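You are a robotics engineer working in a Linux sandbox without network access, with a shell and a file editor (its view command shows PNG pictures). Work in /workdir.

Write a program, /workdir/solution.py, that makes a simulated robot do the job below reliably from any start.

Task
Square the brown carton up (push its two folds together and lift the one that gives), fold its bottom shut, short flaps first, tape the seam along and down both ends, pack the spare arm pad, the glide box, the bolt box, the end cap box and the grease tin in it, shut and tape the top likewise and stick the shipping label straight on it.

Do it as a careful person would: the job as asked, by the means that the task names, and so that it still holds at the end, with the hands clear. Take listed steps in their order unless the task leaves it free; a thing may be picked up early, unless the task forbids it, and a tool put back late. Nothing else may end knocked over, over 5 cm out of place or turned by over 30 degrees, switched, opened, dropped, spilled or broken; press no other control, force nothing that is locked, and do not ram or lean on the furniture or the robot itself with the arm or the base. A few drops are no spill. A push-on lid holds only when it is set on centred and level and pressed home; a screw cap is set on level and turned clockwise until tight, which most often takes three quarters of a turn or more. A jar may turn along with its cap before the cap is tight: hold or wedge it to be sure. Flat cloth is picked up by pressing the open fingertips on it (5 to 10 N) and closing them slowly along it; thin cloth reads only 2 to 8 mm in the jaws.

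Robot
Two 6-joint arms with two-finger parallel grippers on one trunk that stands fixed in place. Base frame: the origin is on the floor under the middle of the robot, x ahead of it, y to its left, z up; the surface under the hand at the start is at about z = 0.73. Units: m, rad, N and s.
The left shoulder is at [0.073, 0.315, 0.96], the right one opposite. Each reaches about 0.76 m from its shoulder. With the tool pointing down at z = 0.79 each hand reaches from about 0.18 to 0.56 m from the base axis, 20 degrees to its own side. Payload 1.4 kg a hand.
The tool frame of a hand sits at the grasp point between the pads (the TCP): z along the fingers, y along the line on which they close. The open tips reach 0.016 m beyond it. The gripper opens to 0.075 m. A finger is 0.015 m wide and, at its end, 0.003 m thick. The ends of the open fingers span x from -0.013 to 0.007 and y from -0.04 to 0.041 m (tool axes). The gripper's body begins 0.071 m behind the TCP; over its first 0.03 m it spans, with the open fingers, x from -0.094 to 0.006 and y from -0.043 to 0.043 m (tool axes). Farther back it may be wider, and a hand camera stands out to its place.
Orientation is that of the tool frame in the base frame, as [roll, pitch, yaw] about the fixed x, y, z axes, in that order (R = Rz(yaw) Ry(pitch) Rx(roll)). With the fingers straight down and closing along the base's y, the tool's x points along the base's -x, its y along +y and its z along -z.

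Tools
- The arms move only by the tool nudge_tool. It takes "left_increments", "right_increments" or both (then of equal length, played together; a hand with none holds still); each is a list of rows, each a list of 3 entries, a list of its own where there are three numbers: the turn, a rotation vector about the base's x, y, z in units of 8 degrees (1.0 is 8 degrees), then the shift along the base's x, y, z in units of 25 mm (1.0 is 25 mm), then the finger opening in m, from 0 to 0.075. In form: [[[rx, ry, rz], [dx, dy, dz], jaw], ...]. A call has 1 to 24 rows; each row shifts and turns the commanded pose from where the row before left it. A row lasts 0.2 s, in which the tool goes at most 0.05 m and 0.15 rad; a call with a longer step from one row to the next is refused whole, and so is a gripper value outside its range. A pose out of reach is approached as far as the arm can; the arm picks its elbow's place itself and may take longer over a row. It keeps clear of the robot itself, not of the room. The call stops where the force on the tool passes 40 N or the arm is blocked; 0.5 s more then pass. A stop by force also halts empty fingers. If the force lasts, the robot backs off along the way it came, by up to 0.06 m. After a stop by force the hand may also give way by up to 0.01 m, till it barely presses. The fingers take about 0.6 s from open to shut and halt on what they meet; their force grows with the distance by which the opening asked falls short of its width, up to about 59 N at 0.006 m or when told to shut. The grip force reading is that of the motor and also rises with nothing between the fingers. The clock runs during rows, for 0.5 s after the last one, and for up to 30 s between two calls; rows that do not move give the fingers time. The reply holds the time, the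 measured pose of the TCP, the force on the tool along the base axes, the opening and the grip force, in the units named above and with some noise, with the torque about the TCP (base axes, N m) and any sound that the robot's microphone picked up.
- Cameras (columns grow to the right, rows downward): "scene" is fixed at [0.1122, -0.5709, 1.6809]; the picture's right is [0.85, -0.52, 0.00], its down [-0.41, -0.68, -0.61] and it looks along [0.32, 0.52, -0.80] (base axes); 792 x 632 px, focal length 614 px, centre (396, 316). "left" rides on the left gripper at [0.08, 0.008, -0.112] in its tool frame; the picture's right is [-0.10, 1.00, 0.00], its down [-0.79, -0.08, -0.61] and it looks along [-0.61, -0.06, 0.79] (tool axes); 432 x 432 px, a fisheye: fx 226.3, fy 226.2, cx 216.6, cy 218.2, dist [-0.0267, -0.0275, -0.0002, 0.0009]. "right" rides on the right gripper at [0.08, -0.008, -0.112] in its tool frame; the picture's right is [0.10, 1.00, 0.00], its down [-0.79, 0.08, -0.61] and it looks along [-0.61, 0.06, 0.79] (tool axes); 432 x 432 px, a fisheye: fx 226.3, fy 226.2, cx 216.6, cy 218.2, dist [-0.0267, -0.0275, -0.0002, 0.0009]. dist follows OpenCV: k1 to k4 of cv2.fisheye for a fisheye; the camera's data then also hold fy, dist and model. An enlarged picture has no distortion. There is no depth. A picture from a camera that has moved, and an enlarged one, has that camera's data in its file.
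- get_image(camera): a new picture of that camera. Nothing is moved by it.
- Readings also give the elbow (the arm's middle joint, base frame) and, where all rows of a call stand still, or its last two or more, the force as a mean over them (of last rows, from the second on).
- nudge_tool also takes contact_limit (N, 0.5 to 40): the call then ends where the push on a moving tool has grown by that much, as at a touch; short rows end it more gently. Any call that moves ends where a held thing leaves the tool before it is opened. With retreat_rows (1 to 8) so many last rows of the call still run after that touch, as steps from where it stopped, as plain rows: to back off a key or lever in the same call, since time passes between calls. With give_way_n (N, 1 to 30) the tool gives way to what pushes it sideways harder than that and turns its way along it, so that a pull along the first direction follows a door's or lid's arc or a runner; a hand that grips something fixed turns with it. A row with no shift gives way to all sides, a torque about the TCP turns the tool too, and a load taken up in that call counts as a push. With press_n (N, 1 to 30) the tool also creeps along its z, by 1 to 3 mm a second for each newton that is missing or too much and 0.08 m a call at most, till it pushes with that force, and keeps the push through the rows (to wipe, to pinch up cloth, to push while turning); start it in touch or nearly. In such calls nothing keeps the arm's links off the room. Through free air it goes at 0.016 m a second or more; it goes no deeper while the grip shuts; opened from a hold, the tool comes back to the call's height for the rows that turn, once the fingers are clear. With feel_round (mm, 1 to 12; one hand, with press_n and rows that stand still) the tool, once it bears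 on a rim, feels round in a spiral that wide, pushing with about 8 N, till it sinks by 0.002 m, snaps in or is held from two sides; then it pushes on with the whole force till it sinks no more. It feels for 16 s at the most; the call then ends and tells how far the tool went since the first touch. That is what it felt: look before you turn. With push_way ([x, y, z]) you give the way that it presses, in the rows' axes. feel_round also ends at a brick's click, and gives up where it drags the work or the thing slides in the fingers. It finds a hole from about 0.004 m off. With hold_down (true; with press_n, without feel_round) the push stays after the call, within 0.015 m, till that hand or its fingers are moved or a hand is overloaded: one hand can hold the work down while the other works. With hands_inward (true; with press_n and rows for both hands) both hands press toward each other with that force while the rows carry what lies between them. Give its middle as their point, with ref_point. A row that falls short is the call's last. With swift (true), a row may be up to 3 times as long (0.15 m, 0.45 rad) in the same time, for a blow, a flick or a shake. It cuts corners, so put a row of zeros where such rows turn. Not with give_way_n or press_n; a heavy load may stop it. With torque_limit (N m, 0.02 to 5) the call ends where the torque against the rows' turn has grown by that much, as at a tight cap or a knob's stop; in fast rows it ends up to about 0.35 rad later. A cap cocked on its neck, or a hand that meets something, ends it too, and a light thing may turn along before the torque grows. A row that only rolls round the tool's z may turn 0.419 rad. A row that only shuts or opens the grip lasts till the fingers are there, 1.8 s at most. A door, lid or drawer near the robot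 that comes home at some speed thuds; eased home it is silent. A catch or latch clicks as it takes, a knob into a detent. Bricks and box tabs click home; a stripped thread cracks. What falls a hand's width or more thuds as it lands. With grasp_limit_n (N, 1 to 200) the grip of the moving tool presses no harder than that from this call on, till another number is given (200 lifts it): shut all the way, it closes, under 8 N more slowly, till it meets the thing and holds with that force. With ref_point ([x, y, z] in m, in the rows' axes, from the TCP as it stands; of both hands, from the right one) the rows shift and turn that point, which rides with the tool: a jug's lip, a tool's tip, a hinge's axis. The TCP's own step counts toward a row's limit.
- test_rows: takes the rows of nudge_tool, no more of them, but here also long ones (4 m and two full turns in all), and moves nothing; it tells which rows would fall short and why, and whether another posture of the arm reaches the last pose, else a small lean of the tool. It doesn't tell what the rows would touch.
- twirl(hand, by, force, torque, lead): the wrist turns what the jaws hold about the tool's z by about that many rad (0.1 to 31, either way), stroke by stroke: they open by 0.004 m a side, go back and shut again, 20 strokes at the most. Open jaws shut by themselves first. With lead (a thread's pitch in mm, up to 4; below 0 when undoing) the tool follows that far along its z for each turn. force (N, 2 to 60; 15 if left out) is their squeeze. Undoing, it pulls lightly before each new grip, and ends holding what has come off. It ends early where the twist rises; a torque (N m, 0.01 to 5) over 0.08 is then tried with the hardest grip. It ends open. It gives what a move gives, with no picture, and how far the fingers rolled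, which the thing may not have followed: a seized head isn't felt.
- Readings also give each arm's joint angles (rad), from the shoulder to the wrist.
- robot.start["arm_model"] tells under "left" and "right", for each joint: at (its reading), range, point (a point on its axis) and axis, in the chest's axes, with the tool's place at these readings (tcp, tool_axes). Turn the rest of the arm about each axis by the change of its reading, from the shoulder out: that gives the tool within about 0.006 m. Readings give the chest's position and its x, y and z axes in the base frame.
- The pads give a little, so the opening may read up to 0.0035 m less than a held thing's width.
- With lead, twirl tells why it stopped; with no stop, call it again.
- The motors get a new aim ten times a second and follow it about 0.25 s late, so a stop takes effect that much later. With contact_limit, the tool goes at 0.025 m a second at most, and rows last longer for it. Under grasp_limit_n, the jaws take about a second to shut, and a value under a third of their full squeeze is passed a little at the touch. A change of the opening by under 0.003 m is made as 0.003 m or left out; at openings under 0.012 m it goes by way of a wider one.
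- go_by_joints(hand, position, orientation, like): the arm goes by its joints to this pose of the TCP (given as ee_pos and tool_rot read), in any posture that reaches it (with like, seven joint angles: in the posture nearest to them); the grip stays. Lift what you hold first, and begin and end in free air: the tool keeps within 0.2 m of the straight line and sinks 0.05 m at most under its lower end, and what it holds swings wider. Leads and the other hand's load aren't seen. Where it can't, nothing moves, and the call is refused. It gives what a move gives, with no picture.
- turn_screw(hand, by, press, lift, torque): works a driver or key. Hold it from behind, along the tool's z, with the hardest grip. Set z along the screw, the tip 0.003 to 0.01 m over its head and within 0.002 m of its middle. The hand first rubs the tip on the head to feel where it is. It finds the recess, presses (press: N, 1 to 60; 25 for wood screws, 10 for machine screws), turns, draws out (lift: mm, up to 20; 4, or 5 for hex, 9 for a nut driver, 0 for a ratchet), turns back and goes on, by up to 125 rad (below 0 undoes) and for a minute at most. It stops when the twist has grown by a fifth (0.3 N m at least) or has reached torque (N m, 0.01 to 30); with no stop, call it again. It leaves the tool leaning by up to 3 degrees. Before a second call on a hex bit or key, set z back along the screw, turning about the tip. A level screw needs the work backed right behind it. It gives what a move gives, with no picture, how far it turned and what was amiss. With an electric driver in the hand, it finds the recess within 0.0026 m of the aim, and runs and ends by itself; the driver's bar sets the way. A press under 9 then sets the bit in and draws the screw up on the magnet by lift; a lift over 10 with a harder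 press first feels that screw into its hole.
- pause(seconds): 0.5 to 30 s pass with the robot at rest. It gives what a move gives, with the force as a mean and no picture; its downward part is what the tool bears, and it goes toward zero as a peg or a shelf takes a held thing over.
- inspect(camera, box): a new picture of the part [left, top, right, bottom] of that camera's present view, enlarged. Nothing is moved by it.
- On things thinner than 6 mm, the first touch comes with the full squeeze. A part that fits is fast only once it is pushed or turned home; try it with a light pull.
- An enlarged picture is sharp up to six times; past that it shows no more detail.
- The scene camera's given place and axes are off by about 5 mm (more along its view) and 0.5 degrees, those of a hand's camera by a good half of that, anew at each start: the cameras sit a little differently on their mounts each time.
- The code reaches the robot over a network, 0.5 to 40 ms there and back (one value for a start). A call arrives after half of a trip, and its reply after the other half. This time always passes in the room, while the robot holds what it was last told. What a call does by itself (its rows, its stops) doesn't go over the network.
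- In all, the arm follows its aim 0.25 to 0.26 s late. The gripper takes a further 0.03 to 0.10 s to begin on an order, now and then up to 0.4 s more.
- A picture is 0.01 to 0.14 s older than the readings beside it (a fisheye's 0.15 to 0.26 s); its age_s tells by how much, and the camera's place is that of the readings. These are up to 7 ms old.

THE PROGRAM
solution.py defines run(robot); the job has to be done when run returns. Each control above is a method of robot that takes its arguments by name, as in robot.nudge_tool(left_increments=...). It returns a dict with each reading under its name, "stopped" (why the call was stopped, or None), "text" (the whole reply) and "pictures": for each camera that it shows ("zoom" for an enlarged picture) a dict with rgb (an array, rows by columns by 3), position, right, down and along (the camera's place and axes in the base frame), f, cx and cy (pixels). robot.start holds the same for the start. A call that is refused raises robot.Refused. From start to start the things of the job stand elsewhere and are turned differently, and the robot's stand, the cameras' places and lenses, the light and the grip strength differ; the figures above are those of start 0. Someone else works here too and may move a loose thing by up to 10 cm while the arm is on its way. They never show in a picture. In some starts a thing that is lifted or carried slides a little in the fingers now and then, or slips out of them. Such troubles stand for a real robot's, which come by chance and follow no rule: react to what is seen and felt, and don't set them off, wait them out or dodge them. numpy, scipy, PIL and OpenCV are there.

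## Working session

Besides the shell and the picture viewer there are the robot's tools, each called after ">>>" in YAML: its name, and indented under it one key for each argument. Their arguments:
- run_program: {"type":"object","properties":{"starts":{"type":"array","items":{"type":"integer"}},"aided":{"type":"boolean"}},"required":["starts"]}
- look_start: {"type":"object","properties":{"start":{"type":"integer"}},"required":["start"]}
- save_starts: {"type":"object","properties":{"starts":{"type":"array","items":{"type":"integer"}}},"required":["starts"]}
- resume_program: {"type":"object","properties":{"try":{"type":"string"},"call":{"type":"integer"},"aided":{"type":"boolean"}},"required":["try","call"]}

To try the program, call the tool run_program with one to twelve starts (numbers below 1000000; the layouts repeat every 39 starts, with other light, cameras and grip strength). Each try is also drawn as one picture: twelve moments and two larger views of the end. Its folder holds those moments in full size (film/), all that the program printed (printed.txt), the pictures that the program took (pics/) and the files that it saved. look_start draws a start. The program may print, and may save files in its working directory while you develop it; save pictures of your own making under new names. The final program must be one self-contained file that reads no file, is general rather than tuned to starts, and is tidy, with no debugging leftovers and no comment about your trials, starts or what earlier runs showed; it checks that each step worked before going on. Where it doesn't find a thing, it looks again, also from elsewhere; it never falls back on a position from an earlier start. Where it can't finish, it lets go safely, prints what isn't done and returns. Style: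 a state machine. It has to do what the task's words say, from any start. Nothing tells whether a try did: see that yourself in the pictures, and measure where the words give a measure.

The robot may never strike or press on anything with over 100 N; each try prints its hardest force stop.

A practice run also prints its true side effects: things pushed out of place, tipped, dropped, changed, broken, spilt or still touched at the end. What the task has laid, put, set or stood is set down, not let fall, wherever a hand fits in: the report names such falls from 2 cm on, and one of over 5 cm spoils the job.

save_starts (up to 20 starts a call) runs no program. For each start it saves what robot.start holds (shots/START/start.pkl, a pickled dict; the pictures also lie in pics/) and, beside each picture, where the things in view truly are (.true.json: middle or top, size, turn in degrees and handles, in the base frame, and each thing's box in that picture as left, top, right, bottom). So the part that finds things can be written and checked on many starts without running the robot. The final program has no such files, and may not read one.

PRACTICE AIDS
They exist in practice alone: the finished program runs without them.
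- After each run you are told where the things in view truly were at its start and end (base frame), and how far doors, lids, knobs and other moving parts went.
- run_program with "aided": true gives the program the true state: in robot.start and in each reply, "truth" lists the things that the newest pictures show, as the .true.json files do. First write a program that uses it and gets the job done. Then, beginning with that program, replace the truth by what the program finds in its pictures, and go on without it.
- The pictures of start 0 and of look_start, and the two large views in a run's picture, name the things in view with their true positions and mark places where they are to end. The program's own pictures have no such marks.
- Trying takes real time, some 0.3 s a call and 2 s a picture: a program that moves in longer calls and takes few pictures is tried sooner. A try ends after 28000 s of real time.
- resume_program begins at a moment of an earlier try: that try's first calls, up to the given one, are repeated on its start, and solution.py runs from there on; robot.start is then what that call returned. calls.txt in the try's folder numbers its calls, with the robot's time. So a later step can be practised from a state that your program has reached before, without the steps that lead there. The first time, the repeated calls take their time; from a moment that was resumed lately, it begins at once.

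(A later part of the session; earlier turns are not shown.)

View /workdir/view/m.png

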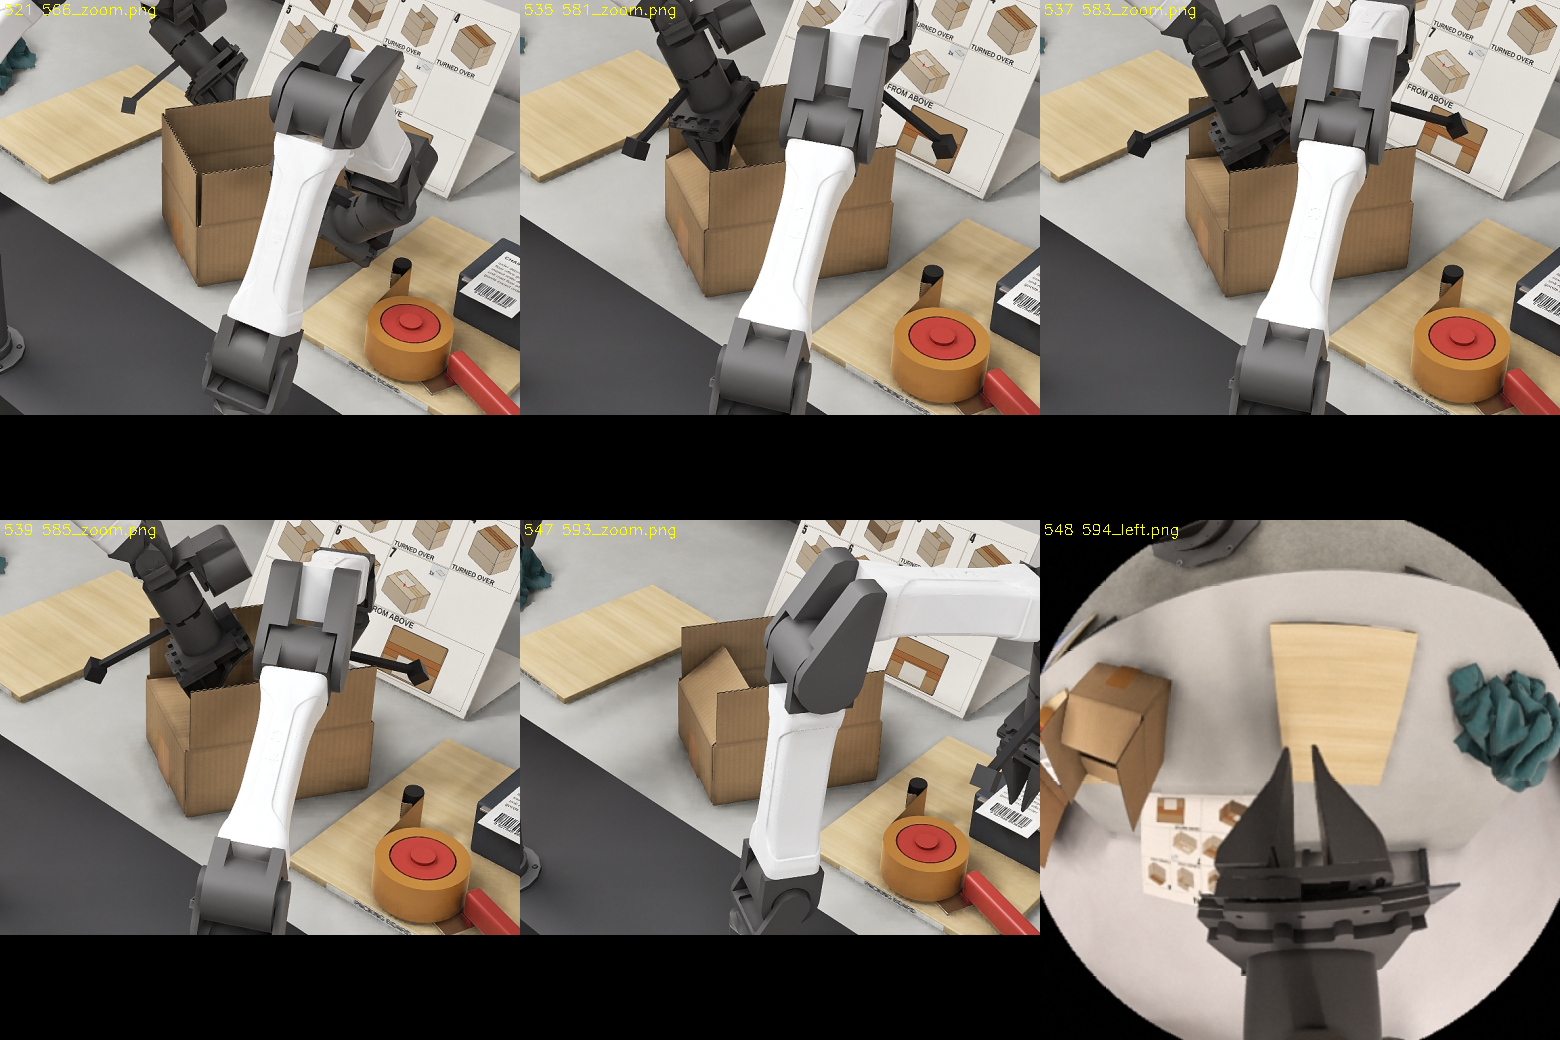

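```bash
cd /workdir; cat src/shapes.py; cat src/eyes.py
```

```text
# ---------------------------------------------------------------- the things, as boxes and discs

TABLE, BOARD = 0.73, 0.012
LENGTH, WIDTH, CARD, FLAP, SLOT = 0.24, 0.17, 0.004, 0.086, 0.007
CREASES = (0.051, 0.047)
ROLLER, ROLLER_RADIUS = vec(0.1415, -0.0505, 0.002), 0.012
GREY, BROWN, WOOD, AMBER, RED, BLUE, GREEN, BLACK, WHITE = range(9)
LYING, ON_FLAPS, ON_BOTTOM = range(3)

Part = namedtuple('Part', 'pose half colour disc')


def box(pose, size, colour):
    return Part(pose, np.asarray(size, float) / 2, colour, False)


def disc(pose, diameter, height, colour):
    return Part(pose, vec(diameter, diameter, height) / 2, colour, True)


def placed(pose, parts):
    return [part._replace(pose=pose @ part.pose) for part in parts]


def level(x, y, yaw, z=TABLE):
    return frame(rot(yaw * Z), (x, y, z))


def heading(pose):
    return np.arctan2(pose[1, 0], pose[0, 0])


def slid(pose, x):
    """A pose shifted by x[:2] on the table and turned by x[2] about its own upright."""
    return shift(x[0], x[1], 0) @ turn(x[2] * Z, pose[:3, 3]) @ pose


# Each thing's frame lies under it, on what it stands on; the gun's lies in its middle, with x toward its nose.
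SHAPES = {
    'order board': [box(shift(0, 0, BOARD / 2), (0.34, 0.2, BOARD), WOOD)],
    'packing board': [box(shift(0, 0, BOARD / 2), (0.34, 0.28, BOARD), WOOD)],
    'spare arm pad': [box(shift(0, 0, 0.012), (0.158, 0.047, 0.023), BLACK)],
    'glide box': [box(shift(0, 0, 0.019), (0.075, 0.05, 0.038), BLUE)],
    'bolt box': [box(shift(0, 0, 0.015), (0.06, 0.04, 0.03), RED)],
    'end cap box': [box(shift(0, 0, 0.017), (0.055, 0.04, 0.034), AMBER)],
    'grease tin': [disc(shift(0, 0, 0.015), 0.052, 0.03, GREEN)],
    'feeder': [box(shift(0, 0, 0.037), (0.106, 0.119, 0.074), BLACK)],
    'label': [box(np.eye(4), (0.114, 0.076, 0.001), WHITE)],
    'gun': [disc(shift(0.036, 0.0095, 0.002), 0.107, 0.047, AMBER), disc(shift(0.036, 0.0095, 0.006), 0.072, 0.04, RED),
            box(shift(-0.089, -0.016, 0.001), (0.125, 0.02, 0.027), RED), disc(shift(ROLLER), 0.024, 0.047, AMBER),
            disc(shift(ROLLER + 0.001 * Z), 0.022, 0.05, BLACK),
            box(shift(0.1137, 0.0007, 0.002) @ turn(-49.6 * DEG * Z), (0.114, 0.001, 0.047), AMBER)],
}
GUN_HEIGHT, LABEL_ON_FEEDER = 0.029, shift(-0.031, 0, 0.075)
# The leaflet leans back from its lower edge. Its white is too like the table's grey, so it is found by its drawings.
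LEAFLET = placed(turn(-60 * DEG * Y), [box(shift(0.15, 0, -0.002), (0.3, 0.42, 0.004), WHITE)])
DRAWINGS = placed(turn(-60 * DEG * Y), [disc(shift(up, y, 0), 0.064, 0.001, BROWN) for up, row in (
    (0.225, (0.152, 0.052, -0.05, -0.15)), (0.134, (0.152, 0.052, -0.05)), (0.047, (0.104, -0.099))) for y in row])


def wall_frames(opening):
    """The frames of the front, left, back and right wall: x along the tube, y along the wall, z inward.

    They are given from the tube's middle, with y toward the left wall and z toward the back wall."""
    rise = WIDTH * vec(0, -np.cos(opening), np.sin(opening))
    corners = np.array([-LENGTH * Y - rise, LENGTH * Y - rise, LENGTH * Y + rise, -LENGTH * Y + rise]) / 2
    frames = []
    for a, b in zip(corners, np.roll(corners, -1, 0)):
        along = unit(b - a)
        inward = vec(0, -along[2], along[1])
        frames.append(frame(np.column_stack([X, along, inward]), (a + b) / 2 - inward * CARD / 2))
    return frames


class Carton(namedtuple('Carton', 'place stance opening flaps')):
    """The carton. Its place lies on the table, under the front wall when it lies and else under its middle, with y
    along the long walls. The flaps' angles are those of the end that faces the robot or faces up."""

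    def middle(self):
        if self.stance == LYING:
            return self.place @ shift(0, 0, CARD / 2) @ inv(wall_frames(self.opening)[0])
        height = CREASES[0] + (FLAP if self.stance == ON_FLAPS else CARD / 2)
        return self.place @ shift(0, 0, height) @ turn(np.pi / 2 * Y)

    def centre(self):
        """The standing carton's middle, with z up."""
        return raised(self.place, self.middle()[2, 3] - TABLE)

    def parts(self):
        parts, far_end = [], np.pi / 2 if self.stance == ON_BOTTOM else 0.0
        for i, wall in enumerate(wall_frames(self.opening)):
            span, crease = (LENGTH, WIDTH)[i % 2], CREASES[i % 2]
            parts.append(box(wall, (2 * crease, span, CARD), BROWN))
            for end, angle in ((-1, self.flaps[i]), (1, far_end)):
                hinge = wall @ shift(end * crease * X) @ turn(-end * angle * Y)
                parts.append(box(hinge @ shift(end * FLAP / 2 * X), (FLAP, span - SLOT, CARD), BROWN))
        return placed(self.middle(), parts)


def clearance(balls, parts):
    """The least gap between any of the balls and any of the parts."""
    if not parts:
        return 1.0
    poses, half = np.array([part.pose for part in parts]), np.array([part.half for part in parts])
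    local = np.einsum('pji,pbj->pbi', poses[:, :3, :3], balls[:, :3] - poses[:, None, :3, 3])
    beyond = np.abs(local) - half[:, None]
    discs = np.array([part.disc for part in parts])
    beyond[discs, :, 0] = np.hypot(local[discs, :, 0], local[discs, :, 1]) - half[discs, :1]
    beyond[discs, :, 1] = -1
    return (np.linalg.norm(np.maximum(beyond, 0), axis=2) + np.minimum(beyond.max(2), 0) - balls[:, 3]).min()


# ---------------------------------------------------------------- knowing where things are

ITEMS = ('spare arm pad', 'glide box', 'bolt box', 'end cap box', 'grease tin')
CAMERAS = ('scene',) + HANDS
STRAY_SIGMA = vec(0.007, 0.005, 0.004, 0.05, 0.02, 0.04, 0.003, 0.004, 0.002)
SCENE_SIGMA, MOUNT_SIGMA = vec(0.005, 0.005, 0.008, 0.009, 0.009, 0.009), vec(0.002, 0.002, 0.004, 0.005, 0.005, 0.005)
WRIST_LEVER = 0.21
FLAT = 2 * DEG
SPREADS, NEAR_SPREADS = (12, 9, 6, 4, 3, 2, 1.5, 1.3), (12, 9, 6, 4, 3, 3)
WELL_MET, BARELY_MET, HARDLY_MET = 0.45, 0.25, 0.18

Held = namedtuple('Held', 'name pose balls weight')


class Eyes:
    """Keeps the places of the carton and the other things, and brings them up to date from pictures."""

    def __init__(self, robot, arms):
        self.robot, self.arms = robot, arms
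        self.mount = {camera: np.zeros(6) for camera in CAMERAS}
        self.likely = {camera: (np.zeros(6), MOUNT_SIGMA if camera in HANDS else SCENE_SIGMA) for camera in CAMERAS}
        self.fitting = {hand: inv(read_pose(robot.start, hand)) @ View(robot.start['pictures'][hand]).pose for hand in HANDS}
        self.scene = View(robot.start['pictures']['scene'])
        self.grey, self.things, self.load, self.missing = {}, {}, {}, set()
        self.carton, self.leaflet = None, []

    def camera_pose(self, view, stray, mount):
        if view.camera == 'scene':
            return nudged(view.pose_told, mount)
        return nudged(self.arms[view.camera].true_pose(view.angles, stray) @ self.fitting[view.camera], mount)

    def look(self, *cameras):
        return [self.view_of(camera, self.robot.get_image(camera=camera)['pictures'][camera]) for camera in cameras]

    def overlook(self, point, radius):
        """The fixed camera's enlarged picture of what lies round a point."""
        size = vec(*self.scene.free.shape[::-1])
        half = np.minimum(radius * self.scene.focal / np.linalg.norm(point - self.scene.pose[:3, 3]), size / 2 - 1)
        middle = np.clip(self.scene.project(point)[0], half, size - half)
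        corners = np.r_[middle - half, middle + half].astype(int).tolist()
        return [self.view_of('scene', self.robot.inspect(camera='scene', box=corners)['pictures']['zoom'])]

    def view_of(self, camera, picture):
        """A picture with its camera's true pose, its colours balanced and the arms masked."""
        view = View(picture)
        view.camera, view.pose_told, stray = camera, view.pose, None
        if camera in HANDS:
            view.angles, stray = inverse(camera, view.pose @ inv(self.fitting[camera]))[0], self.arms[camera].stray
        view.pose = self.camera_pose(view, stray, self.mount[camera])
        view.trust = min(1.0, (700 / view.focal[0]) ** 1.5)
        for hand in HANDS:
            angles, jaw = self.arms.read(hand), self.arms.opening(hand)
            balls = self.arms[hand].balls(angles, jaw, False)
            view.hide_balls(balls[:WRIST_BALLS] if hand == camera else balls, 0.008)
            for hull in hand_hulls(jaw, 0.0025) if hand == camera else ():
                view.hide(apply(self.arms.pose(hand), hull))
        if camera not in self.grey:
            self.grey[camera] = view.table_grey()
        view.tints -= self.grey[camera]
        return view

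    def parts(self, *but):
        """All that is known to be there, the held things too, but for those named."""
        poses = dict(self.things)
        poses.update({name: self.carton.place @ pose for name, pose in self.load.items() if 'carton' not in but})
        poses.update({arm.held.name: self.arms.pose(arm.hand) @ arm.held.pose for arm in self.arms.arm.values() if arm.held})
        parts = [part for name, pose in poses.items() if name not in but for part in placed(pose, SHAPES[name])]
        return parts + (self.carton.parts() if self.carton and 'carton' not in but else [])

    @staticmethod
    def hunt(shape, guess, views, reach, swing):
        """The pose near a guess at which a shape lies best over its colours, and its score."""
        sectors, found = int(np.ceil(swing / 0.4)) or 1, []
        for yaw in np.linspace(-swing, swing, 2 * sectors + 1)[1::2]:
            pose = slid(guess, (0, 0, yaw))
            move, score = search(placed(pose, shape), pose[:3, 3], views, reach, swing / sectors)
            found.append((slid(pose, move), score))
        return max(found, key=lambda pair: pair[1])

    def first_look(self, views):
        """Finds the carton and the boards roughly, each in the picture that shows it best."""
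        flat = Carton(np.eye(4), LYING, FLAT, np.zeros(4))
        wanted = {'carton': (flat.parts(), level(0.45, 0.08, 0), 0.22, 0.8),
                  'order board': (SHAPES['order board'], level(0.52, 0.36, 0), 0.22, 0.6),
                  'packing board': (SHAPES['packing board'], level(0.52, -0.38, 0), 0.22, 0.6)}
        for name, (shape, guess, reach, swing) in wanted.items():
            found = [(self.hunt(shape, guess, [view], reach, swing), view.camera) for view in views]
            (pose, score), _ = max(found, key=lambda one: one[0][1] * (1.5 if one[1] == 'scene' else 1))
            if score < 0.15:
                raise Trouble(f"can't see the {name}")
            self.things[name] = pose
        self.carton = flat._replace(place=self.things.pop('carton'))

    def find_small_things(self, views):
        """Finds what lies on the two boards."""
        order, packing = (raised(self.things[name], BOARD) for name in ('order board', 'packing board'))
        wanted = {name: (SHAPES[name], order, 0 if SHAPES[name][0].disc else np.pi / 2) for name in ITEMS}
        wanted['gun'] = (SHAPES['gun'], raised(packing, GUN_HEIGHT), 0.8)
        wanted['feeder'] = (SHAPES['feeder'] + placed(LABEL_ON_FEEDER, SHAPES['label']), packing, 0.8)
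        for name, (shape, guess, swing) in wanted.items():
            self.things[name], score = self.hunt(shape, guess, views, 0.18, swing)
            if score < 0.05:
                raise Trouble(f"can't see the {name}")
        self.things['label'] = self.things['feeder'] @ LABEL_ON_FEEDER

    def find_leaflet(self, clearest, views):
        """Finds the leaflet that stands behind the carton, if there is one."""
        guess, _ = self.hunt(DRAWINGS, level(0.73, 0, 0), clearest, 0.22, 0.4)
        pose, met = self.adjust(LEAFLET, guess, (0.015, 0.015, 0, 0, 0, 0.12), views)
        note('leaflet', met=met, at=list(pose[:2, 3]), turn=heading(pose) / DEG)  # dev
        self.leaflet = placed(pose, LEAFLET) if met > BARELY_MET else []

    def sight_fingertips(self, hand, views):
        """Learns where a hand's camera sits from where the open fingertips show: they stay dark in all its pictures."""
        views, seen = [view for view in views if view.camera == hand], []
        light = np.max([np.exp(view.tints[..., 2]) for view in views], 0)
        for u, v in views[0].project(OPEN_TIPS, self.fitting[hand]).astype(int) - 20:
            patch = cv2.resize(light[v:v + 40, u:u + 40], None, fx=4, fy=4, interpolation=cv2.INTER_CUBIC)
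            blobs = cv2.connectedComponents((patch < np.percentile(patch, (3, 60)).mean()).astype(np.uint8))[1]
            rows, columns = np.nonzero(blobs == np.bincount(blobs[-1], blobs[-1] > 0).argmax())
            seen.append((u + (columns[rows < rows.min() + 8].mean() - 1.5) / 4, v + rows.min() / 4 - 0.5))

        def misfit(x):
            return np.r_[(views[0].project(OPEN_TIPS, nudged(self.fitting[hand], x * MOUNT_SIGMA)) - seen).ravel() / 0.3, x]

        best = least_squares(misfit, np.zeros(6))
        if best.cost < 25:
            self.likely[hand] = (best.x * MOUNT_SIGMA, MOUNT_SIGMA * (0.1, 0.1, 0.1, 1, 1, 1))

    def calibrate(self, views, spreads):
        """Fits the strays of the arms, the mounts of the cameras and the places of all things to the pictures."""
        names, carton = list(self.things), self.carton.parts()

        def unpack(x):
            strays = dict(zip(HANDS, x[:18].reshape(2, 9) + np.outer(x[[3, 12]], WRIST_LEVER * np.eye(9)[6])))
            return strays, dict(zip(CAMERAS, x[18:36].reshape(3, 6))), x[36:].reshape(-1, 3)

        def build(x):
            strays, mounts, moves = unpack(x)
            parts = placed(slid(self.carton.place, moves[0]) @ inv(self.carton.place), carton)
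            for name, move in zip(names, moves[1:]):
                parts += placed(slid(self.things[name], move), SHAPES[name])
            return parts, [self.camera_pose(view, strays.get(view.camera), mounts[view.camera]) for view in views]

        strays = [self.arms[hand].stray - self.arms[hand].stray[3] * WRIST_LEVER * np.eye(9)[6] for hand in HANDS]
        x = np.concatenate(strays + [self.mount[camera] for camera in CAMERAS] + [np.zeros(3 + 3 * len(names))])
        likely, sigma = np.hstack([(0 * STRAY_SIGMA, STRAY_SIGMA)] * 2 + [self.likely[camera] for camera in CAMERAS]
                                  + [((0, 0, 0), (0.03, 0.03, 0.1))] * (1 + len(names)))
        x, met = fit(build, x, sigma, views, spreads=spreads, spacing=0.015, likely=likely)
        strays, self.mount, moves = unpack(x)
        self.carton = self.carton._replace(place=slid(self.carton.place, moves[0]))
        self.things = {name: slid(self.things[name], move) for name, move in zip(names, moves[1:])}
        for hand in HANDS:
            self.arms[hand].set_stray(strays[hand])
        for view in views:
            view.pose = self.camera_pose(view, strays.get(view.camera), self.mount[view.camera])
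        return met

    def fit_carton(self, guess, views, opening, flaps):
        """The carton near a guess that agrees best with the pictures; opening and flaps tell how unsure those are."""
        def carton(x):
            return Carton(slid(guess.place, x), guess.stance, guess.opening + x[3], guess.flaps + x[4:])

        sigma = np.r_[0.02, 0.02, 0.1, opening, np.ones(4) * flaps] + 1e-5
        x, met = fit(lambda x: (carton(x).parts(), [view.pose for view in views]), np.zeros(8), sigma, views,
                     self.parts('carton'), SPREADS)
        return carton(x), met

    def find_carton(self, views, guesses=None, opening=0.0, flaps=0.02):
        """Brings the carton up to date, looking farther round if it isn't where it was thought to be."""
        guesses = guesses or [self.carton]
        found = [self.fit_carton(guess, views, opening, flaps) for guess in guesses]
        if max(met for _, met in found) < WELL_MET:
            for guess in guesses:
                place, _ = self.hunt(placed(inv(guess.place), guess.parts()), guess.place, views, 0.13, 0.8)
                found.append(self.fit_carton(guess._replace(place=place), views, opening, flaps))
        carton, met = max(found, key=lambda pair: pair[1])
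        note('carton', met=[m for _, m in found], carton=carton, views=views)  # dev
        if met < BARELY_MET:
            raise Trouble("can't make out the carton")
        self.carton = carton
        return carton

    def adjust(self, shape, pose, sigma, views, but=None, spreads=SPREADS):
        """The pose near a guess at which a shape agrees best with the pictures; sigma goes by the guess's own axes."""
        cameras = [view.pose for view in views]
        x, met = fit(lambda x: (placed(nudged(pose, x), shape), cameras), np.zeros(6), np.add(sigma, 1e-5), views,
                     self.parts(but), spreads, 0.006)
        return nudged(pose, x), met

    def find(self, name, views, sure=True, reach=0.13):
        """Brings a thing's place up to date, looking farther round if it isn't where it was thought to be."""
        shape, guess, sigma = SHAPES[name], self.things[name], (0.015, 0.015, 0.002, 0, 0, 0.12)
        found = [self.adjust(shape, guess, sigma, views, name)]
        if found[0][1] < WELL_MET or not sure:
            guess, _ = self.hunt(shape, guess, views, reach, {'grease tin': 0, 'gun': np.pi}.get(name, np.pi / 2))
            found.append(self.adjust(shape, guess, np.add(sigma, [0, 0, 0.006, 0, 0, 0]), views, name))
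        pose, met = max(found, key=lambda pair: pair[1])
        note('find', met=[m for _, m in found], thing=(name, pose), views=views)  # dev
        if met < BARELY_MET:
            self.missing.add(name)
            raise Trouble(f"can't make out the {name}")
        self.missing.discard(name)
        self.things[name] = pose
        return pose

    def find_held(self, hand, views):
        """Brings up to date how a thing sits in the jaws: it may have slid or swivelled between them."""
        arm, tool_pose = self.arms[hand], self.arms.pose(hand)
        held, found = arm.held, []
        for swivel in (0, -0.18, 0.18, -0.4, 0.4):
            found.append(self.adjust(placed(held.pose, SHAPES[held.name]), tool_pose @ turn(swivel * Y),
                                     (0.008, 0.002, 0.008, 0.02, 0.1, 0.02), views, held.name, NEAR_SPREADS))
            if found[0][1] >= WELL_MET:
                break
        moved_tool, met = max(found, key=lambda pair: pair[1])
        note('held', met=[m for _, m in found], thing=(held.name, moved_tool @ held.pose), views=views, moved=(inv(tool_pose) @ moved_tool)[:3, 3] * 1000, turned=rotvec((inv(tool_pose) @ moved_tool)[:3, :3]) / DEG)  # dev
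        if met >= HARDLY_MET:
            arm.held = held._replace(pose=inv(tool_pose) @ moved_tool @ held.pose)
        return met >= HARDLY_MET
```

```bash
cd /workdir; for s in 6 9 15 19; do echo "#### $s"; awk '/== fetch_board/{f=1} /== fold_short/{if(f)exit} f' runs/083_start$s/log.txt | grep -E "carton met|packed|TROUBLE|set l" | sed -E 's/ tilt -?[01] open [0-9.]+ bot [0-9?\/]+//' | cut -c1-150; done
```

```text
#### 6
342 carton met [0.49] at 0.418 0.036 58 open 88 flaps 2/0/-4/-0 err [ 6.4 -0.5 0.6] -1.2 top 1/0/1/0
355 carton met [0.49] at 0.374 0.041 52 open 88 flaps 3/1/-4/0 err [ 5.8 -1.8 0.6] -1.2 top 1/0/1/0
383 carton met [0.51] at 0.381 0.026 53 open 88 flaps 4/1/-5/0 err [ 13. -16.6 0.8] -0.6 top 1/0/1/0
391    set l dp [ 0 -3 3] F [ 0.4 0.3 -1.1] jaw 49.8
394 packed met 0.81 spare arm pad at 0.417 0.038 0.738 143 err -0.1 0.5 0.9 mm 0.5 deg
406 carton met [0.39 0.58] at 0.369 0.045 53 open 88 flaps 4/1/-3/0 err [-5. 4.1 0.7] 1.1 top 1/-1/1/0
413    set l dp [-1 1 4] F [ 0.4 -0.6 -2.4] jaw 49.4
416 packed met 0.66 glide box at 0.349 0.012 0.738 -36 err -0.1 2.1 1.4 mm 0.7 deg
429 carton met [0.36 0.39] at 0.359 0.035 53 open 88 flaps 2/2/-5/-0 err [-9.9 0.2 0.9] -0.5 top -1/-1/1/0
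437    set l dp [-1 0 4] F [ 0.2 -0.1 -1.8] jaw 39.5
440 packed met 0.34 bolt box at 0.379 0.062 0.762 -37 err 0.7 3.9 1.2 mm 0.6 deg
452 carton met [0.50] at 0.361 0.041 54 open 88 flaps 1/5/-3/1 err [-8. 5.9 0.9] 0.6 top -1/-1/1/0
460    set l dp [ 1 -3 4] F [ 0.3 -0.1 -2.5] jaw 39.0
463 packed met 0.76 end cap box at 0.341 0.009 0.776 -35 err 1.9 2.0 1.5 mm -0.3 deg
476 carton met [0.37 0.37] at 0.353 0.037 54 open 88 flaps 1/5/-3/1 err [-12.9 4.4 0.9] 0.1 top -1/-1/1/0
483    set l dp [-1 -1 3] F [ 0.3 0.1 -1.9] jaw 50.6
486 packed met 0.65 grease tin at 0.371 0.062 0.792 9 err 1.1 2.3 1.1 mm -89.3 deg
508 carton met [0.54] at 0.360 0.036 53 open 88 flaps 2/5/-4/0 err [-6. 4.5 0.6] -0.4 top -1/-1/1/0
523 carton met [0.44 0.43] at 0.470 0.037 62 open 88 flaps 0/5/-3/-0 err [6.7 2.5 0.6] 2.3 top -1/-1/1/0
#### 9
340 carton met [0.44 0.43] at 0.424 0.036 53 open 89 flaps 1/-0/1/0 err [4.8 1.9 0.6] -0.7 top 1/0/0/0
353 carton met [0.42 0.41] at 0.376 0.042 54 open 89 flaps 2/1/-1/0 err [4.5 2. 0.7] -0.7 top 1/0/0/0
384 carton met [0.71] at 0.375 0.036 55 open 89 flaps 1/1/-2/-0 err [ 3.5 -3.7 0.8] 0.3 top 1/0/0/0
392    set l dp [ 0 -1 2] F [ 0.6 -0.3 -1.7] jaw 49.9
395 packed met 0.68 spare arm pad at 0.409 0.054 0.738 -35 err -1.2 3.0 0.7 mm 0.1 deg
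407 carton met [0.37 0.63] at 0.369 0.048 55 open 89 flaps 1/1/-0/0 err [-3.6 7.3 0.9] 0.4 top 1/0/0/0
414    set l dp [-1 2 3] F [-0. -0.2 -0.5] jaw 49.0
417 packed met 0.83 glide box at 0.352 0.017 0.738 -36 err -0.6 5.3 1.8 mm 0.6 deg
428 carton met [0.57] at 0.367 0.041 55 open 89 flaps -0/1/-0/-0 err [-4.3 4.1 0.9] 0.6 top 0/0/0/0
435    set l dp [-1 0 3] F [ 0.2 0. -1. ] jaw 39.4
438 packed met 0.47 bolt box at 0.386 0.069 0.762 144 err -2.6 4.0 1.0 mm 0.8 deg
449 carton met [0.54] at 0.373 0.042 55 open 89 flaps -1/1/1/-0 err [1. 5.3 0.9] 0.7 top 0/0/0/0
456    set l dp [1 0 2] F [ 0.1 -0.4 -1.6] jaw 38.9
459 packed met 0.67 end cap box at 0.355 0.015 0.776 -35 err 0.5 4.6 1.8 mm 1.2 deg
472 carton met [0.56] at 0.368 0.041 55 open 89 flaps -0/1/-0/-0 err [-3.7 3.8 0.9] 1.0 top 0/0/0/0
479    set l dp [ 2 -2 2] F [-0.2 0.2 -0.8] jaw 50.8
482 packed met 0.75 grease tin at 0.390 0.069 0.792 10 err -2.7 3.0 1.0 mm 89.6 deg
504 carton met [0.48] at 0.377 0.044 56 open 89 flaps -0/2/0/-0 err [3.2 5.9 0.5] 1.0 top 0/0/-2/0
518 carton met [0.46] at 0.460 0.012 57 open 89 flaps 1/2/-3/-0 err [4.4 2.5 0.6] -0.7 top 0/0/-2/0
#### 15
365 carton met [0.48] at 0.418 0.041 57 open 89 flaps 1/-0/3/2 err [5.2 2. 0.6] -0.6 top 1/0/1/0
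378 carton met [0.40 0.42] at 0.376 0.039 52 open 89 flaps 1/-1/3/4 err [ 6.4 -0.2 0.7] -0.5 top 1/0/1/0
407 carton met [0.53] at 0.373 0.043 52 open 89 flaps -2/-1/1/4 err [3.2 3.4 0.7] -0.3 top 1/0/1/0
415    set l dp [-1 -1 5] F [ 0.7 -0.2 -2.2] jaw 49.9
418 packed met 0.68 spare arm pad at 0.409 0.061 0.738 -37 err 0.4 3.6 0.6 mm 0.3 deg
430 carton met [0.41 0.42] at 0.387 0.037 52 open 89 flaps -1/-1/-0/4 err [14.8 -5.9 0.9] -0.9 top 1/0/0/0
438    set l dp [1 0 7] F [ 0.3 -0.5 -2.8] jaw 49.4
441 packed met 0.74 glide box at 0.370 0.003 0.738 -39 err -0.2 2.0 2.1 mm 1.0 deg
455 carton met [0.34 0.35] at 0.386 0.027 50 open 89 flaps -2/-2/-2/5 err [ 13.2 -11.3 0.9] -0.7 top -2/-1/0/0
463    set l dp [-1 -1 6] F [ 0.3 0.2 -2.1] jaw 39.5
466 packed met 0.38 bolt box at 0.409 0.050 0.762 -41 err -1.1 2.5 1.2 mm 0.5 deg
480 carton met [0.44 0.43] at 0.392 0.030 50 open 89 flaps -2/-2/-2/5 err [16.6 -8.4 0.9] 0.3 top -2/-1/0/0
487    set l dp [ 1 -2 6] F [ 0.2 -0. -2.3] jaw 39.3
490 packed met 0.76 end cap box at 0.369 0.002 0.776 -41 err -0.3 2.0 2.2 mm -0.4 deg
502 carton met [0.38 0.34] at 0.396 0.023 50 open 89 flaps -2/-1/-1/5 err [ 20.3 -15.2 0.9] 0.2 top -2/-1/0/0
510    set l dp [ 28 -20 22] F [-3. 2.3 -5.5] jaw 50.7
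511    TROUBLE pack something is in the way of the grease tin T[0.376 0.038 0.782] a[-0.00 -0.00 1.00] b-130 top -2/-21/0/0 F [-3 2 -6] [ 1 1 -4]
519 carton met [0.62] at 0.375 0.041 51 open 89 flaps -2/1/2/-5 err [-0.3 3.2 1.1] 1.4 top -2/-21/0/0
521 carton met [0.37 0.36] at 0.375 0.049 50 open 89 flaps -4/1/1/-5 err [-1. 11.2 0.8] 0.1 top -2/-7/0/0
529    set l dp [ 3 -3 6] F [-0.3 0.2 -2.3] jaw 50.7
532 packed met 0.30 grease tin at 0.402 0.077 0.792 5 err 0.8 6.1 1.2 mm -89.6 deg
551 carton met [0.43 0.44] at 0.384 0.048 51 open 89 flaps -5/-0/1/-5 err [4.7 5.7 0.6] 1.6 top -2/-7/-2/0
565 carton met [0.42 0.42] at 0.459 0.038 60 open 89 flaps -4/-1/1/-4 err [5.2 3.6 0.6] 1.3 top -1/-7/-2/0
#### 19
343 carton met [0.52] at 0.416 0.035 57 open 89 flaps 0/-1/-3/0 err [3.3 1.7 0.7] -0.3 top 1/0/0/0
356 carton met [0.52] at 0.372 0.040 53 open 89 flaps 2/-1/-2/1 err [2.4 2.2 0.7] -0.1 top 1/0/0/0
370 carton met [0.50] at 0.388 0.024 53 open 89 flaps 2/-0/-3/1 err [ 18. -13.6 0.8] -0.4 top 1/0/0/0
378    set l dp [-1 -2 20] F [ 2.1 -1.2 -8.6] jaw 49.8
379    TROUBLE pack something is in the way of the spare arm pad T[0.375 0.036 0.783] a[0.00 0.00 1.00] b-128 top 1/-2/0/0 F [ 2 -1 -9] [ 1 1 -7]
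387 carton met [0.70] at 0.372 0.040 52 open 89 flaps 2/-1/0/1 err [-0.5 1.3 1. ] 0.6 top 1/-2/0/0
389 carton met [0.50] at 0.392 0.033 52 open 89 flaps 1/-1/1/1 err [19. -5.1 0.8] 0.5 top 1/-2/0/0
396    set l dp [ 0 -1 8] F [ 0.4 -0.3 -2.9] jaw 49.8
399 packed met 0.86 spare arm pad at 0.429 0.049 0.738 -38 err 2.4 4.8 0.6 mm 0.6 deg
413 carton met [0.48] at 0.400 0.036 53 open 89 flaps -0/-1/1/1 err [9. 3.1 0.9] 0.7 top 1/-1/-1/-0
421    set l dp [0 1 3] F [ 0.2 -0.3 -1.2] jaw 49.3
424 packed met 0.66 glide box at 0.383 0.005 0.738 143 err 3.4 4.8 1.5 mm -0.0 deg
437 carton met [0.46] at 0.397 0.031 52 open 89 flaps -1/-1/0/1 err [6.7 0.5 0.9] -0.8 top 0/-1/-1/-0
445    set l dp [-5 1 2] F [ 0.6 0. -0.6] jaw 39.5
448 packed met 0.34 bolt box at 0.414 0.058 0.762 -38 err -0.1 3.2 1.0 mm -0.4 deg
462 carton met [0.51] at 0.401 0.034 53 open 89 flaps -2/-1/0/1 err [11. 3.1 0.9] 0.5 top 0/-1/-1/-0
470    set l dp [-2 1 2] F [-0.1 0.2 0.5] jaw 39.2
473 packed met 0.78 end cap box at 0.380 0.007 0.775 -36 err 3.5 3.5 1.4 mm 0.7 deg
486 carton met [0.49] at 0.396 0.034 53 open 89 flaps -2/-1/1/2 err [5.4 3.5 0.9] 0.3 top 0/-1/-1/-0
494    set l dp [-2 0 1] F [ 0.5 -0.1 -1.1] jaw 50.7
497 packed met 0.61 grease tin at 0.416 0.065 0.792 8 err 1.6 4.4 0.6 mm 89.8 deg
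504 carton met [0.59] at 0.395 0.037 53 open 89 flaps -2/-1/-1/1 err [2.1 3.9 0.5] 0.0 top 0/-1/-2/-0
518 carton met [0.50] at 0.460 0.038 60 open 89 flaps 0/-0/-4/-0 err [3.8 1.7 0.6] -0.3 top 0/-1/-2/-0
```

```bash
cd /workdir; dev/o 500 3 083_start6/n0383 083_start6/n0476 083_start15/n0430 083_start15/n0502 083_start19/n0370 083_start9/n0384; cat src/vision.py
```

```text
# ---------------------------------------------------------------- seeing

# Each colour against the table's grey: log(red / green), log(blue / green), log(green), how far each may stray,
# and how much it counts when it is darker than that.
COLOURS = np.array([[0, 0, 0], [0.18, -0.265, -0.3], [0.11, -0.225, 0.0], [0.41, -0.66, -0.5], [0.9, -0.11, -0.85],
                    [-0.29, 0.3, -0.5], [-0.55, -0.45, -0.5], [0, 0.01, -0.95], [0, 0.02, 0.25]])
STRAY = np.array([[0.07, 0.08, 0.8], [0.06, 0.08, 0.6], [0.05, 0.07, 0.25], [0.14, 0.2, 0.6], [0.28, 0.14, 0.7],
                  [0.15, 0.15, 0.6], [0.25, 0.2, 0.6], [0.07, 0.08, 0.33], [0.05, 0.06, 0.22]])
SHADE = vec(1, 0.7, 0.6, 0.7, 0.7, 0.7, 0.7, 0.15, 0.7)


def cast(parts, origin, rays):
    """Distance, colour and face normal of what each ray meets first; the table lies behind everything."""
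    distance = np.where(rays[:, 2] < -0.01, (TABLE - origin[2]) / np.minimum(rays[:, 2], -0.01), 9.0)
    colour, normal = np.full(len(rays), GREY), np.tile(Z, (len(rays), 1))
    for part in parts:
        R = part.pose[:3, :3]
        o, d = (origin - part.pose[:3, 3]) @ R, rays @ R + 1e-12
        near, far = -o / d - part.half / np.abs(d), -o / d + part.half / np.abs(d)
        if part.disc:
            a, b = d[:, 0] ** 2 + d[:, 1] ** 2, d[:, :2] @ o[:2]
            root = b * b - a * (o[:2] @ o[:2] - part.half[0] ** 2)
            chord = np.where(root > 0, np.sqrt(np.abs(root)), -1.0)
            near[:, :2], far[:, :2] = ((-b - chord) / a)[:, None], ((-b + chord) / a)[:, None]
        t = near.max(1)
        hit = (t < far.min(1)) & (t > 0) & (t < distance)
        distance[hit], colour[hit], normal[hit] = t[hit], part.colour, R.T[near[hit].argmax(1)]
    return distance, colour, normal


def edge_points(part, spacing):
    """Points along a part's edges, and the edges' directions there, in the part's frame."""
    h, points, ways = part.half, [], []
    if part.disc:
        a = np.arange(0, 2 * np.pi, min(0.4, spacing / h[0]))
        for z in (-h[2], h[2]):
            points.append(np.column_stack([h[0] * np.cos(a), h[0] * np.sin(a), 0 * a + z]))
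            ways.append(np.column_stack([-np.sin(a), np.cos(a), 0 * a]))
    for i in () if part.disc else np.nonzero(h > 0.004)[0]:
        n = max(2, int(2 * h[i] / spacing))
        for s, t in ((1, 1), (1, -1), (-1, 1), (-1, -1)):
            points.append(np.roll(np.column_stack([(np.arange(n) + 0.5) * 2 / n - 1, [s] * n, [t] * n]), i, 1) * h)
            ways.append(np.tile(np.eye(3)[i], (n, 1)))
    return np.vstack(points), np.vstack(ways)


class View:
    """One picture: its camera, its colours, and where the robot hides the scene."""

    def __init__(self, picture, pose=None):
        told = frame(np.column_stack([picture[k] for k in ('right', 'down', 'along')]), picture['position'])
        self.pose = told if pose is None else pose
        self.focal = vec(picture['f'], picture.get('fy', picture['f']))
        self.centre = vec(picture['cx'], picture['cy'])
        self.bulge = picture['dist'] if picture.get('model') == 'fisheye' else None
        logs = np.log(cv2.GaussianBlur(picture['rgb'].astype(np.float32), (0, 0), 0.6) + 8)
        self.tints = np.dstack([logs[..., 0] - logs[..., 1], logs[..., 2] - logs[..., 1], logs[..., 1]])
        self.shares, self.trust = [], 1.0
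        self.free = np.zeros(logs.shape[:2], np.uint8)
        self.free[2:-2, 2:-2] = 1
        if self.bulge is not None:
            v, u = np.indices(self.free.shape)
            self.free[np.hypot(u - self.centre[0], v - self.centre[1]) > 0.98 * self.focal[0]] = 0

    def bent(self, angle):
        k, square = self.bulge, angle * angle
        return 1 + square * (k[0] + square * (k[1] + square * (k[2] + square * k[3])))

    def project(self, points, pose=None):
        pose = self.pose if pose is None else pose
        p = (np.atleast_2d(points) - pose[:3, 3]) @ pose[:3, :3]
        if self.bulge is None:
            return self.centre + self.focal * p[..., :2] / np.maximum(p[..., 2:], 1e-3)
        r = np.hypot(p[..., :1], p[..., 1:2]) + 1e-12
        angle = np.minimum(np.arctan2(r, p[..., 2:]), 1.4)
        return self.centre + self.focal * p[..., :2] * (angle * self.bent(angle) / r)

    def rays(self, pixels, pose=None):
        pose = self.pose if pose is None else pose
        p = (np.atleast_2d(pixels) - self.centre) / self.focal
        r = np.hypot(p[:, :1], p[:, 1:]) + 1e-12
        angle = np.arctan(r)
        for _ in range(0 if self.bulge is None else 6):
            angle = np.minimum(r / self.bent(angle), 1.4)
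        return np.hstack([p / r * np.sin(angle), np.cos(angle)]) @ pose[:3, :3].T

    def hide(self, points):
        """Masks what lies behind a convex piece of the robot."""
        if ((points - self.pose[:3, 3]) @ self.pose[:3, 2]).min() > 0.005:
            hull = cv2.convexHull(np.clip(self.project(points), -5000, 5000).astype(np.int32))
            cv2.fillConvexPoly(self.free, hull, 0)

    def hide_balls(self, balls, margin):
        ring = np.exp(1j * np.arange(10) * np.pi / 5)[:, None]
        for ball in balls:
            axes = tool(ball[:3], ball[:3] - self.pose[:3, 3], self.pose[:3, 0])
            self.hide(ball[:3] + (ball[3] + margin) * (ring.real * axes[:3, 0] + ring.imag * axes[:3, 1]))

    def sample(self, pixels, layer=None):
        """Colours at pixels given in a table of any shape, and whether the scene shows there."""
        layer = self.tints if layer is None else layer
        count = pixels.size // 2
        at = np.resize(pixels.astype(np.float32), (count // 1024 + 1, 1024, 2))
        values = cv2.remap(layer, at, None, cv2.INTER_LINEAR).reshape(-1, *layer.shape[2:])[:count]
        free = cv2.remap(self.free, at, None, cv2.INTER_NEAREST).ravel()[:count]
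        return values.reshape(pixels.shape[:-1] + layer.shape[2:]), free.reshape(pixels.shape[:-1]) > 0

    def table_grey(self):
        """The commonest colour on the table's top."""
        spots = np.stack(np.meshgrid(np.arange(0.27, 0.75, 0.01), np.arange(-0.6, 0.6, 0.01), [TABLE]), -1)
        tints, free = self.sample(self.project(spots.reshape(-1, 3)))
        tints = tints[free & (tints[:, 2] > 4.2)]
        mode = np.zeros(3)
        for width in (0.15, 0.1, 0.06, 0.04, 0.03, 0.03):
            weight = np.exp(-((tints - mode)[:, :2] ** 2).sum(1) / (2 * width ** 2)) + 1e-12
            mode = weight @ tints / weight.sum()
        return mode.astype(np.float32)

    def share(self, colour):
        """A picture of how clearly each pixel has this colour and no other."""
        if not self.shares:
            like = [likeness(self.tints, c).astype(np.float32) for c in range(len(COLOURS))]
            self.shares = [one * one / (sum(like) + 0.05) for one in like]
        return self.shares[colour]


def likeness(tints, colour):
    """How like a colour (or one colour for each row) these balanced tints are, from 0 to 1."""
    off = (tints - COLOURS[colour]) / STRAY[colour]
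    off[..., 2] *= np.where(off[..., 2] < 0, SHADE[colour], 1)
    return np.exp(-(off ** 2).sum(-1) / 2)


def linear(tints):
    """Tints as amounts of light, which mix evenly across an edge; brightness counts less than hue."""
    return np.exp(tints[..., 2:]) * np.concatenate([np.exp(tints[..., :2]) - 1, 0 * tints[..., 2:] + 0.25], -1)


class Outline:
    """The edges of some parts that show from a place, with the colours that belong on their two sides."""

    def __init__(self, origin, focal, parts, others, spacing):
        found = [edge_points(part, spacing) for part in parts]
        self.owner = np.concatenate([np.full(len(points), i) for i, (points, _) in enumerate(found)])
        self.local, ways = (np.vstack(column) for column in zip(*found))
        self.ways = np.einsum('nij,nj->ni', np.array([part.pose[:3, :3] for part in parts])[self.owner], ways)
        rays = self.points(parts) - origin
        distance = np.linalg.norm(rays, axis=1)
        rays /= distance[:, None]
        self.across = np.cross(rays, self.ways)
        self.across /= np.linalg.norm(self.across, axis=1)[:, None] + 1e-9
        fan = np.vstack([rays + pixels / focal * self.across for pixels in (0, -1.6, 1.6)])
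        depth, colour, face = (a.reshape(3, -1, *a.shape[1:]) for a in cast(parts + others, origin, fan))
        self.sides = colour[1:].T
        crease = np.abs((face[1] * face[2]).sum(1)) < 0.9
        leap = np.abs(depth[1] - depth[2]) > 0.12 * distance
        self.keep((depth[0] > distance - 0.0015) & ((colour[1] != colour[2]) | crease | leap))

    def keep(self, chosen):
        for name in ('owner', 'local', 'ways', 'across', 'sides'):
            setattr(self, name, getattr(self, name)[chosen])

    def points(self, parts):
        poses = np.array([part.pose for part in parts])[self.owner]
        return np.einsum('nij,nj->ni', poses[:, :3, :3], self.local) + poses[:, :3, 3]

    def lay_on(self, view, pose, parts):
        """Keeps what the picture can show, and gives its pixels and their normals."""
        self.keep(view.sample(view.project(self.points(parts), pose))[1])
        points = self.points(parts)
        pixels = view.project(points, pose)
        along = view.project(points + 0.002 * self.ways, pose) - pixels
        return pixels, along[:, ::-1] * [-1, 1] / (np.linalg.norm(along, axis=1)[:, None] + 1e-9)


def match(view, pixels, normals, sides, spread):
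    """For each edge point: how far along its normal the picture has such an edge, and how sure that is."""
    reach = int(2.5 * spread) + 1
    steps = np.arange(-reach - 3, reach + 4.0)
    tints, free = view.sample(pixels[:, None] + steps[:, None] * normals[:, None])
    before, after = (tints[:, :-6] + tints[:, 1:-5]) / 2, (tints[:, 6:] + tints[:, 5:-1]) / 2
    fits = likeness(before, sides[:, :1]) * likeness(after, sides[:, 1:])
    contrast = linear(COLOURS[sides[:, 1]]) - linear(COLOURS[sides[:, 0]])
    size, values = (contrast ** 2).sum(1)[:, None], linear(tints)
    slope = np.where(size > 0, ((values[:, 2:] - values[:, :-2]) @ contrast[:, :, None])[..., 0] / (size + 1e-9),
                     2.5 * np.abs(tints[:, 2:, 2] - tints[:, :-2, 2]))
    low, middle, high = slope[:, 1:-3], slope[:, 2:-2], slope[:, 3:-1]
    peak = (middle >= low) & (middle > high) & free[:, :-6] & free[:, 6:]
    offsets = steps[3:-3] + (high - low) / np.maximum(2 * (2 * middle - low - high), 1e-6) * peak
    score = peak * np.sqrt(fits) * np.clip(middle / 0.25, 0, 1) ** 2 * np.exp(-offsets ** 2 / (2 * spread ** 2))
    best = np.arange(len(score)), score.argmax(1)
    return offsets[best], score[best] / (score.sum(1) + 0.08)


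def nudged(pose, x):
    """A pose shifted by x[:3] and turned by x[3:], both along its own axes."""
    return pose @ frame(rot(x[3:]), x[:3])


def fit(build, x, sigma, views, others=(), spreads=(6, 4, 3, 2, 1.5, 1.3), spacing=0.01, likely=None):
    """Moves the numbers x till the parts and cameras that build(x) gives agree with the pictures' edges.

    Returns them, and the share of the outline that was met."""
    likely, x, sigma = (np.array(a, float) for a in (x if likely is None else likely, x, sigma))
    for spread in spreads:
        parts, poses = build(x)
        tried = [build(x + 1e-3 * step) for step in np.diag(sigma)]
        rows = []
        for i, view in enumerate(views):
            outline = Outline(poses[i][:3, 3], view.focal[0], parts, list(others), spacing)
            pixels, normals = outline.lay_on(view, poses[i], parts)
            slopes = [((view.project(outline.points(p), c[i]) - pixels) * normals).sum(1) * 1e3 for p, c in tried]
            rows.append(np.column_stack([*slopes, *match(view, pixels, normals, outline.sides, spread), np.full(len(pixels), view.trust)]))
        rows = np.vstack(rows)
        slopes, (offset, sure, trust) = rows[:, :-3], rows[:, -3:].T
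        step = np.zeros(len(x))
        for width in (2 * spread, spread, 0.6 * spread, 0.6 * spread):
            weight = trust * sure / (1 + ((offset - slopes @ step) / width) ** 2) ** 2 / (1 + spread) ** 2
            firmness = (slopes.T * weight) @ slopes + np.eye(len(x))
            step = np.linalg.solve(firmness, slopes.T @ (weight * offset) - (x - likely) / sigma)
        x = x + step * sigma
    met = (sure > 0.4) & (np.abs(offset - slopes @ step) < 1.15 * spreads[-1])
    return x, met.sum() / (len(met) + 5)


def colour_scores(parts, centre, views, moves, blur):
    """For each move (x, y, yaw about the centre): how well the moved parts lie over their colours, up to about 0.7."""
    def after(some, points):
        flat = np.exp(1j * some[:, 2:]) * (points[:, 0] + 1j * points[:, 1]) + some[:, :1] + 1j * some[:, 1:2]
        return centre + np.stack([flat.real, flat.imag, 0 * flat.real + points[:, 2]], -1)

    total, count = np.zeros(len(moves)), 1e-9
    spacing = max(np.linalg.norm(part.half) for part in parts) / 7
    for view in views:
        outline = Outline(view.pose[:3, 3], view.focal[0], parts, [], spacing)
        pixels = blur * view.focal[0] / np.linalg.norm(centre - view.pose[:3, 3])
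        for colour in {part.colour for part in parts}:
            inward = (outline.sides == colour) @ [-1, 1]
            points = (outline.points(parts) - centre)[inward != 0]
            step = (blur * inward[:, None] * outline.across)[inward != 0]
            layer = cv2.GaussianBlur(view.share(colour), (0, 0), 0.6 * pixels)
            for some in np.array_split(np.arange(len(moves)), len(moves) // 200 + 1):
                (inner, shows), (outer, also) = (view.sample(view.project(after(moves[some], p)), layer)
                                                 for p in (points + step, points - step))
                total[some] += ((inner - outer) * (shows & also)).sum(1)
            count += len(points)
    return total / count


def search(parts, centre, views, reach, swing):
    """The move on the table, within reach and swing, that lays the parts best over their colours, and its score."""
    size = max(np.linalg.norm((part.pose[:3, 3] - centre)[:2]) + np.linalg.norm(part.half[:2]) for part in parts)
    best, spans = np.zeros(3), vec(reach, reach, swing)
    for step in (0.015, 0.005):
        steps = vec(step, step, min(0.3, 1.3 * step / size))
        axes = [np.linspace(-span, span, 2 * int(np.ceil(span / s)) + 1) for span, s in zip(spans, steps)]
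        moves = best + np.stack(np.meshgrid(*axes), -1).reshape(-1, 3)
        scores = colour_scores(parts, centre, views, moves, 0.003 + 0.5 * step)
        best, spans = moves[scores.argmax()], np.minimum(steps, spans)
    return best, scores.max()
```

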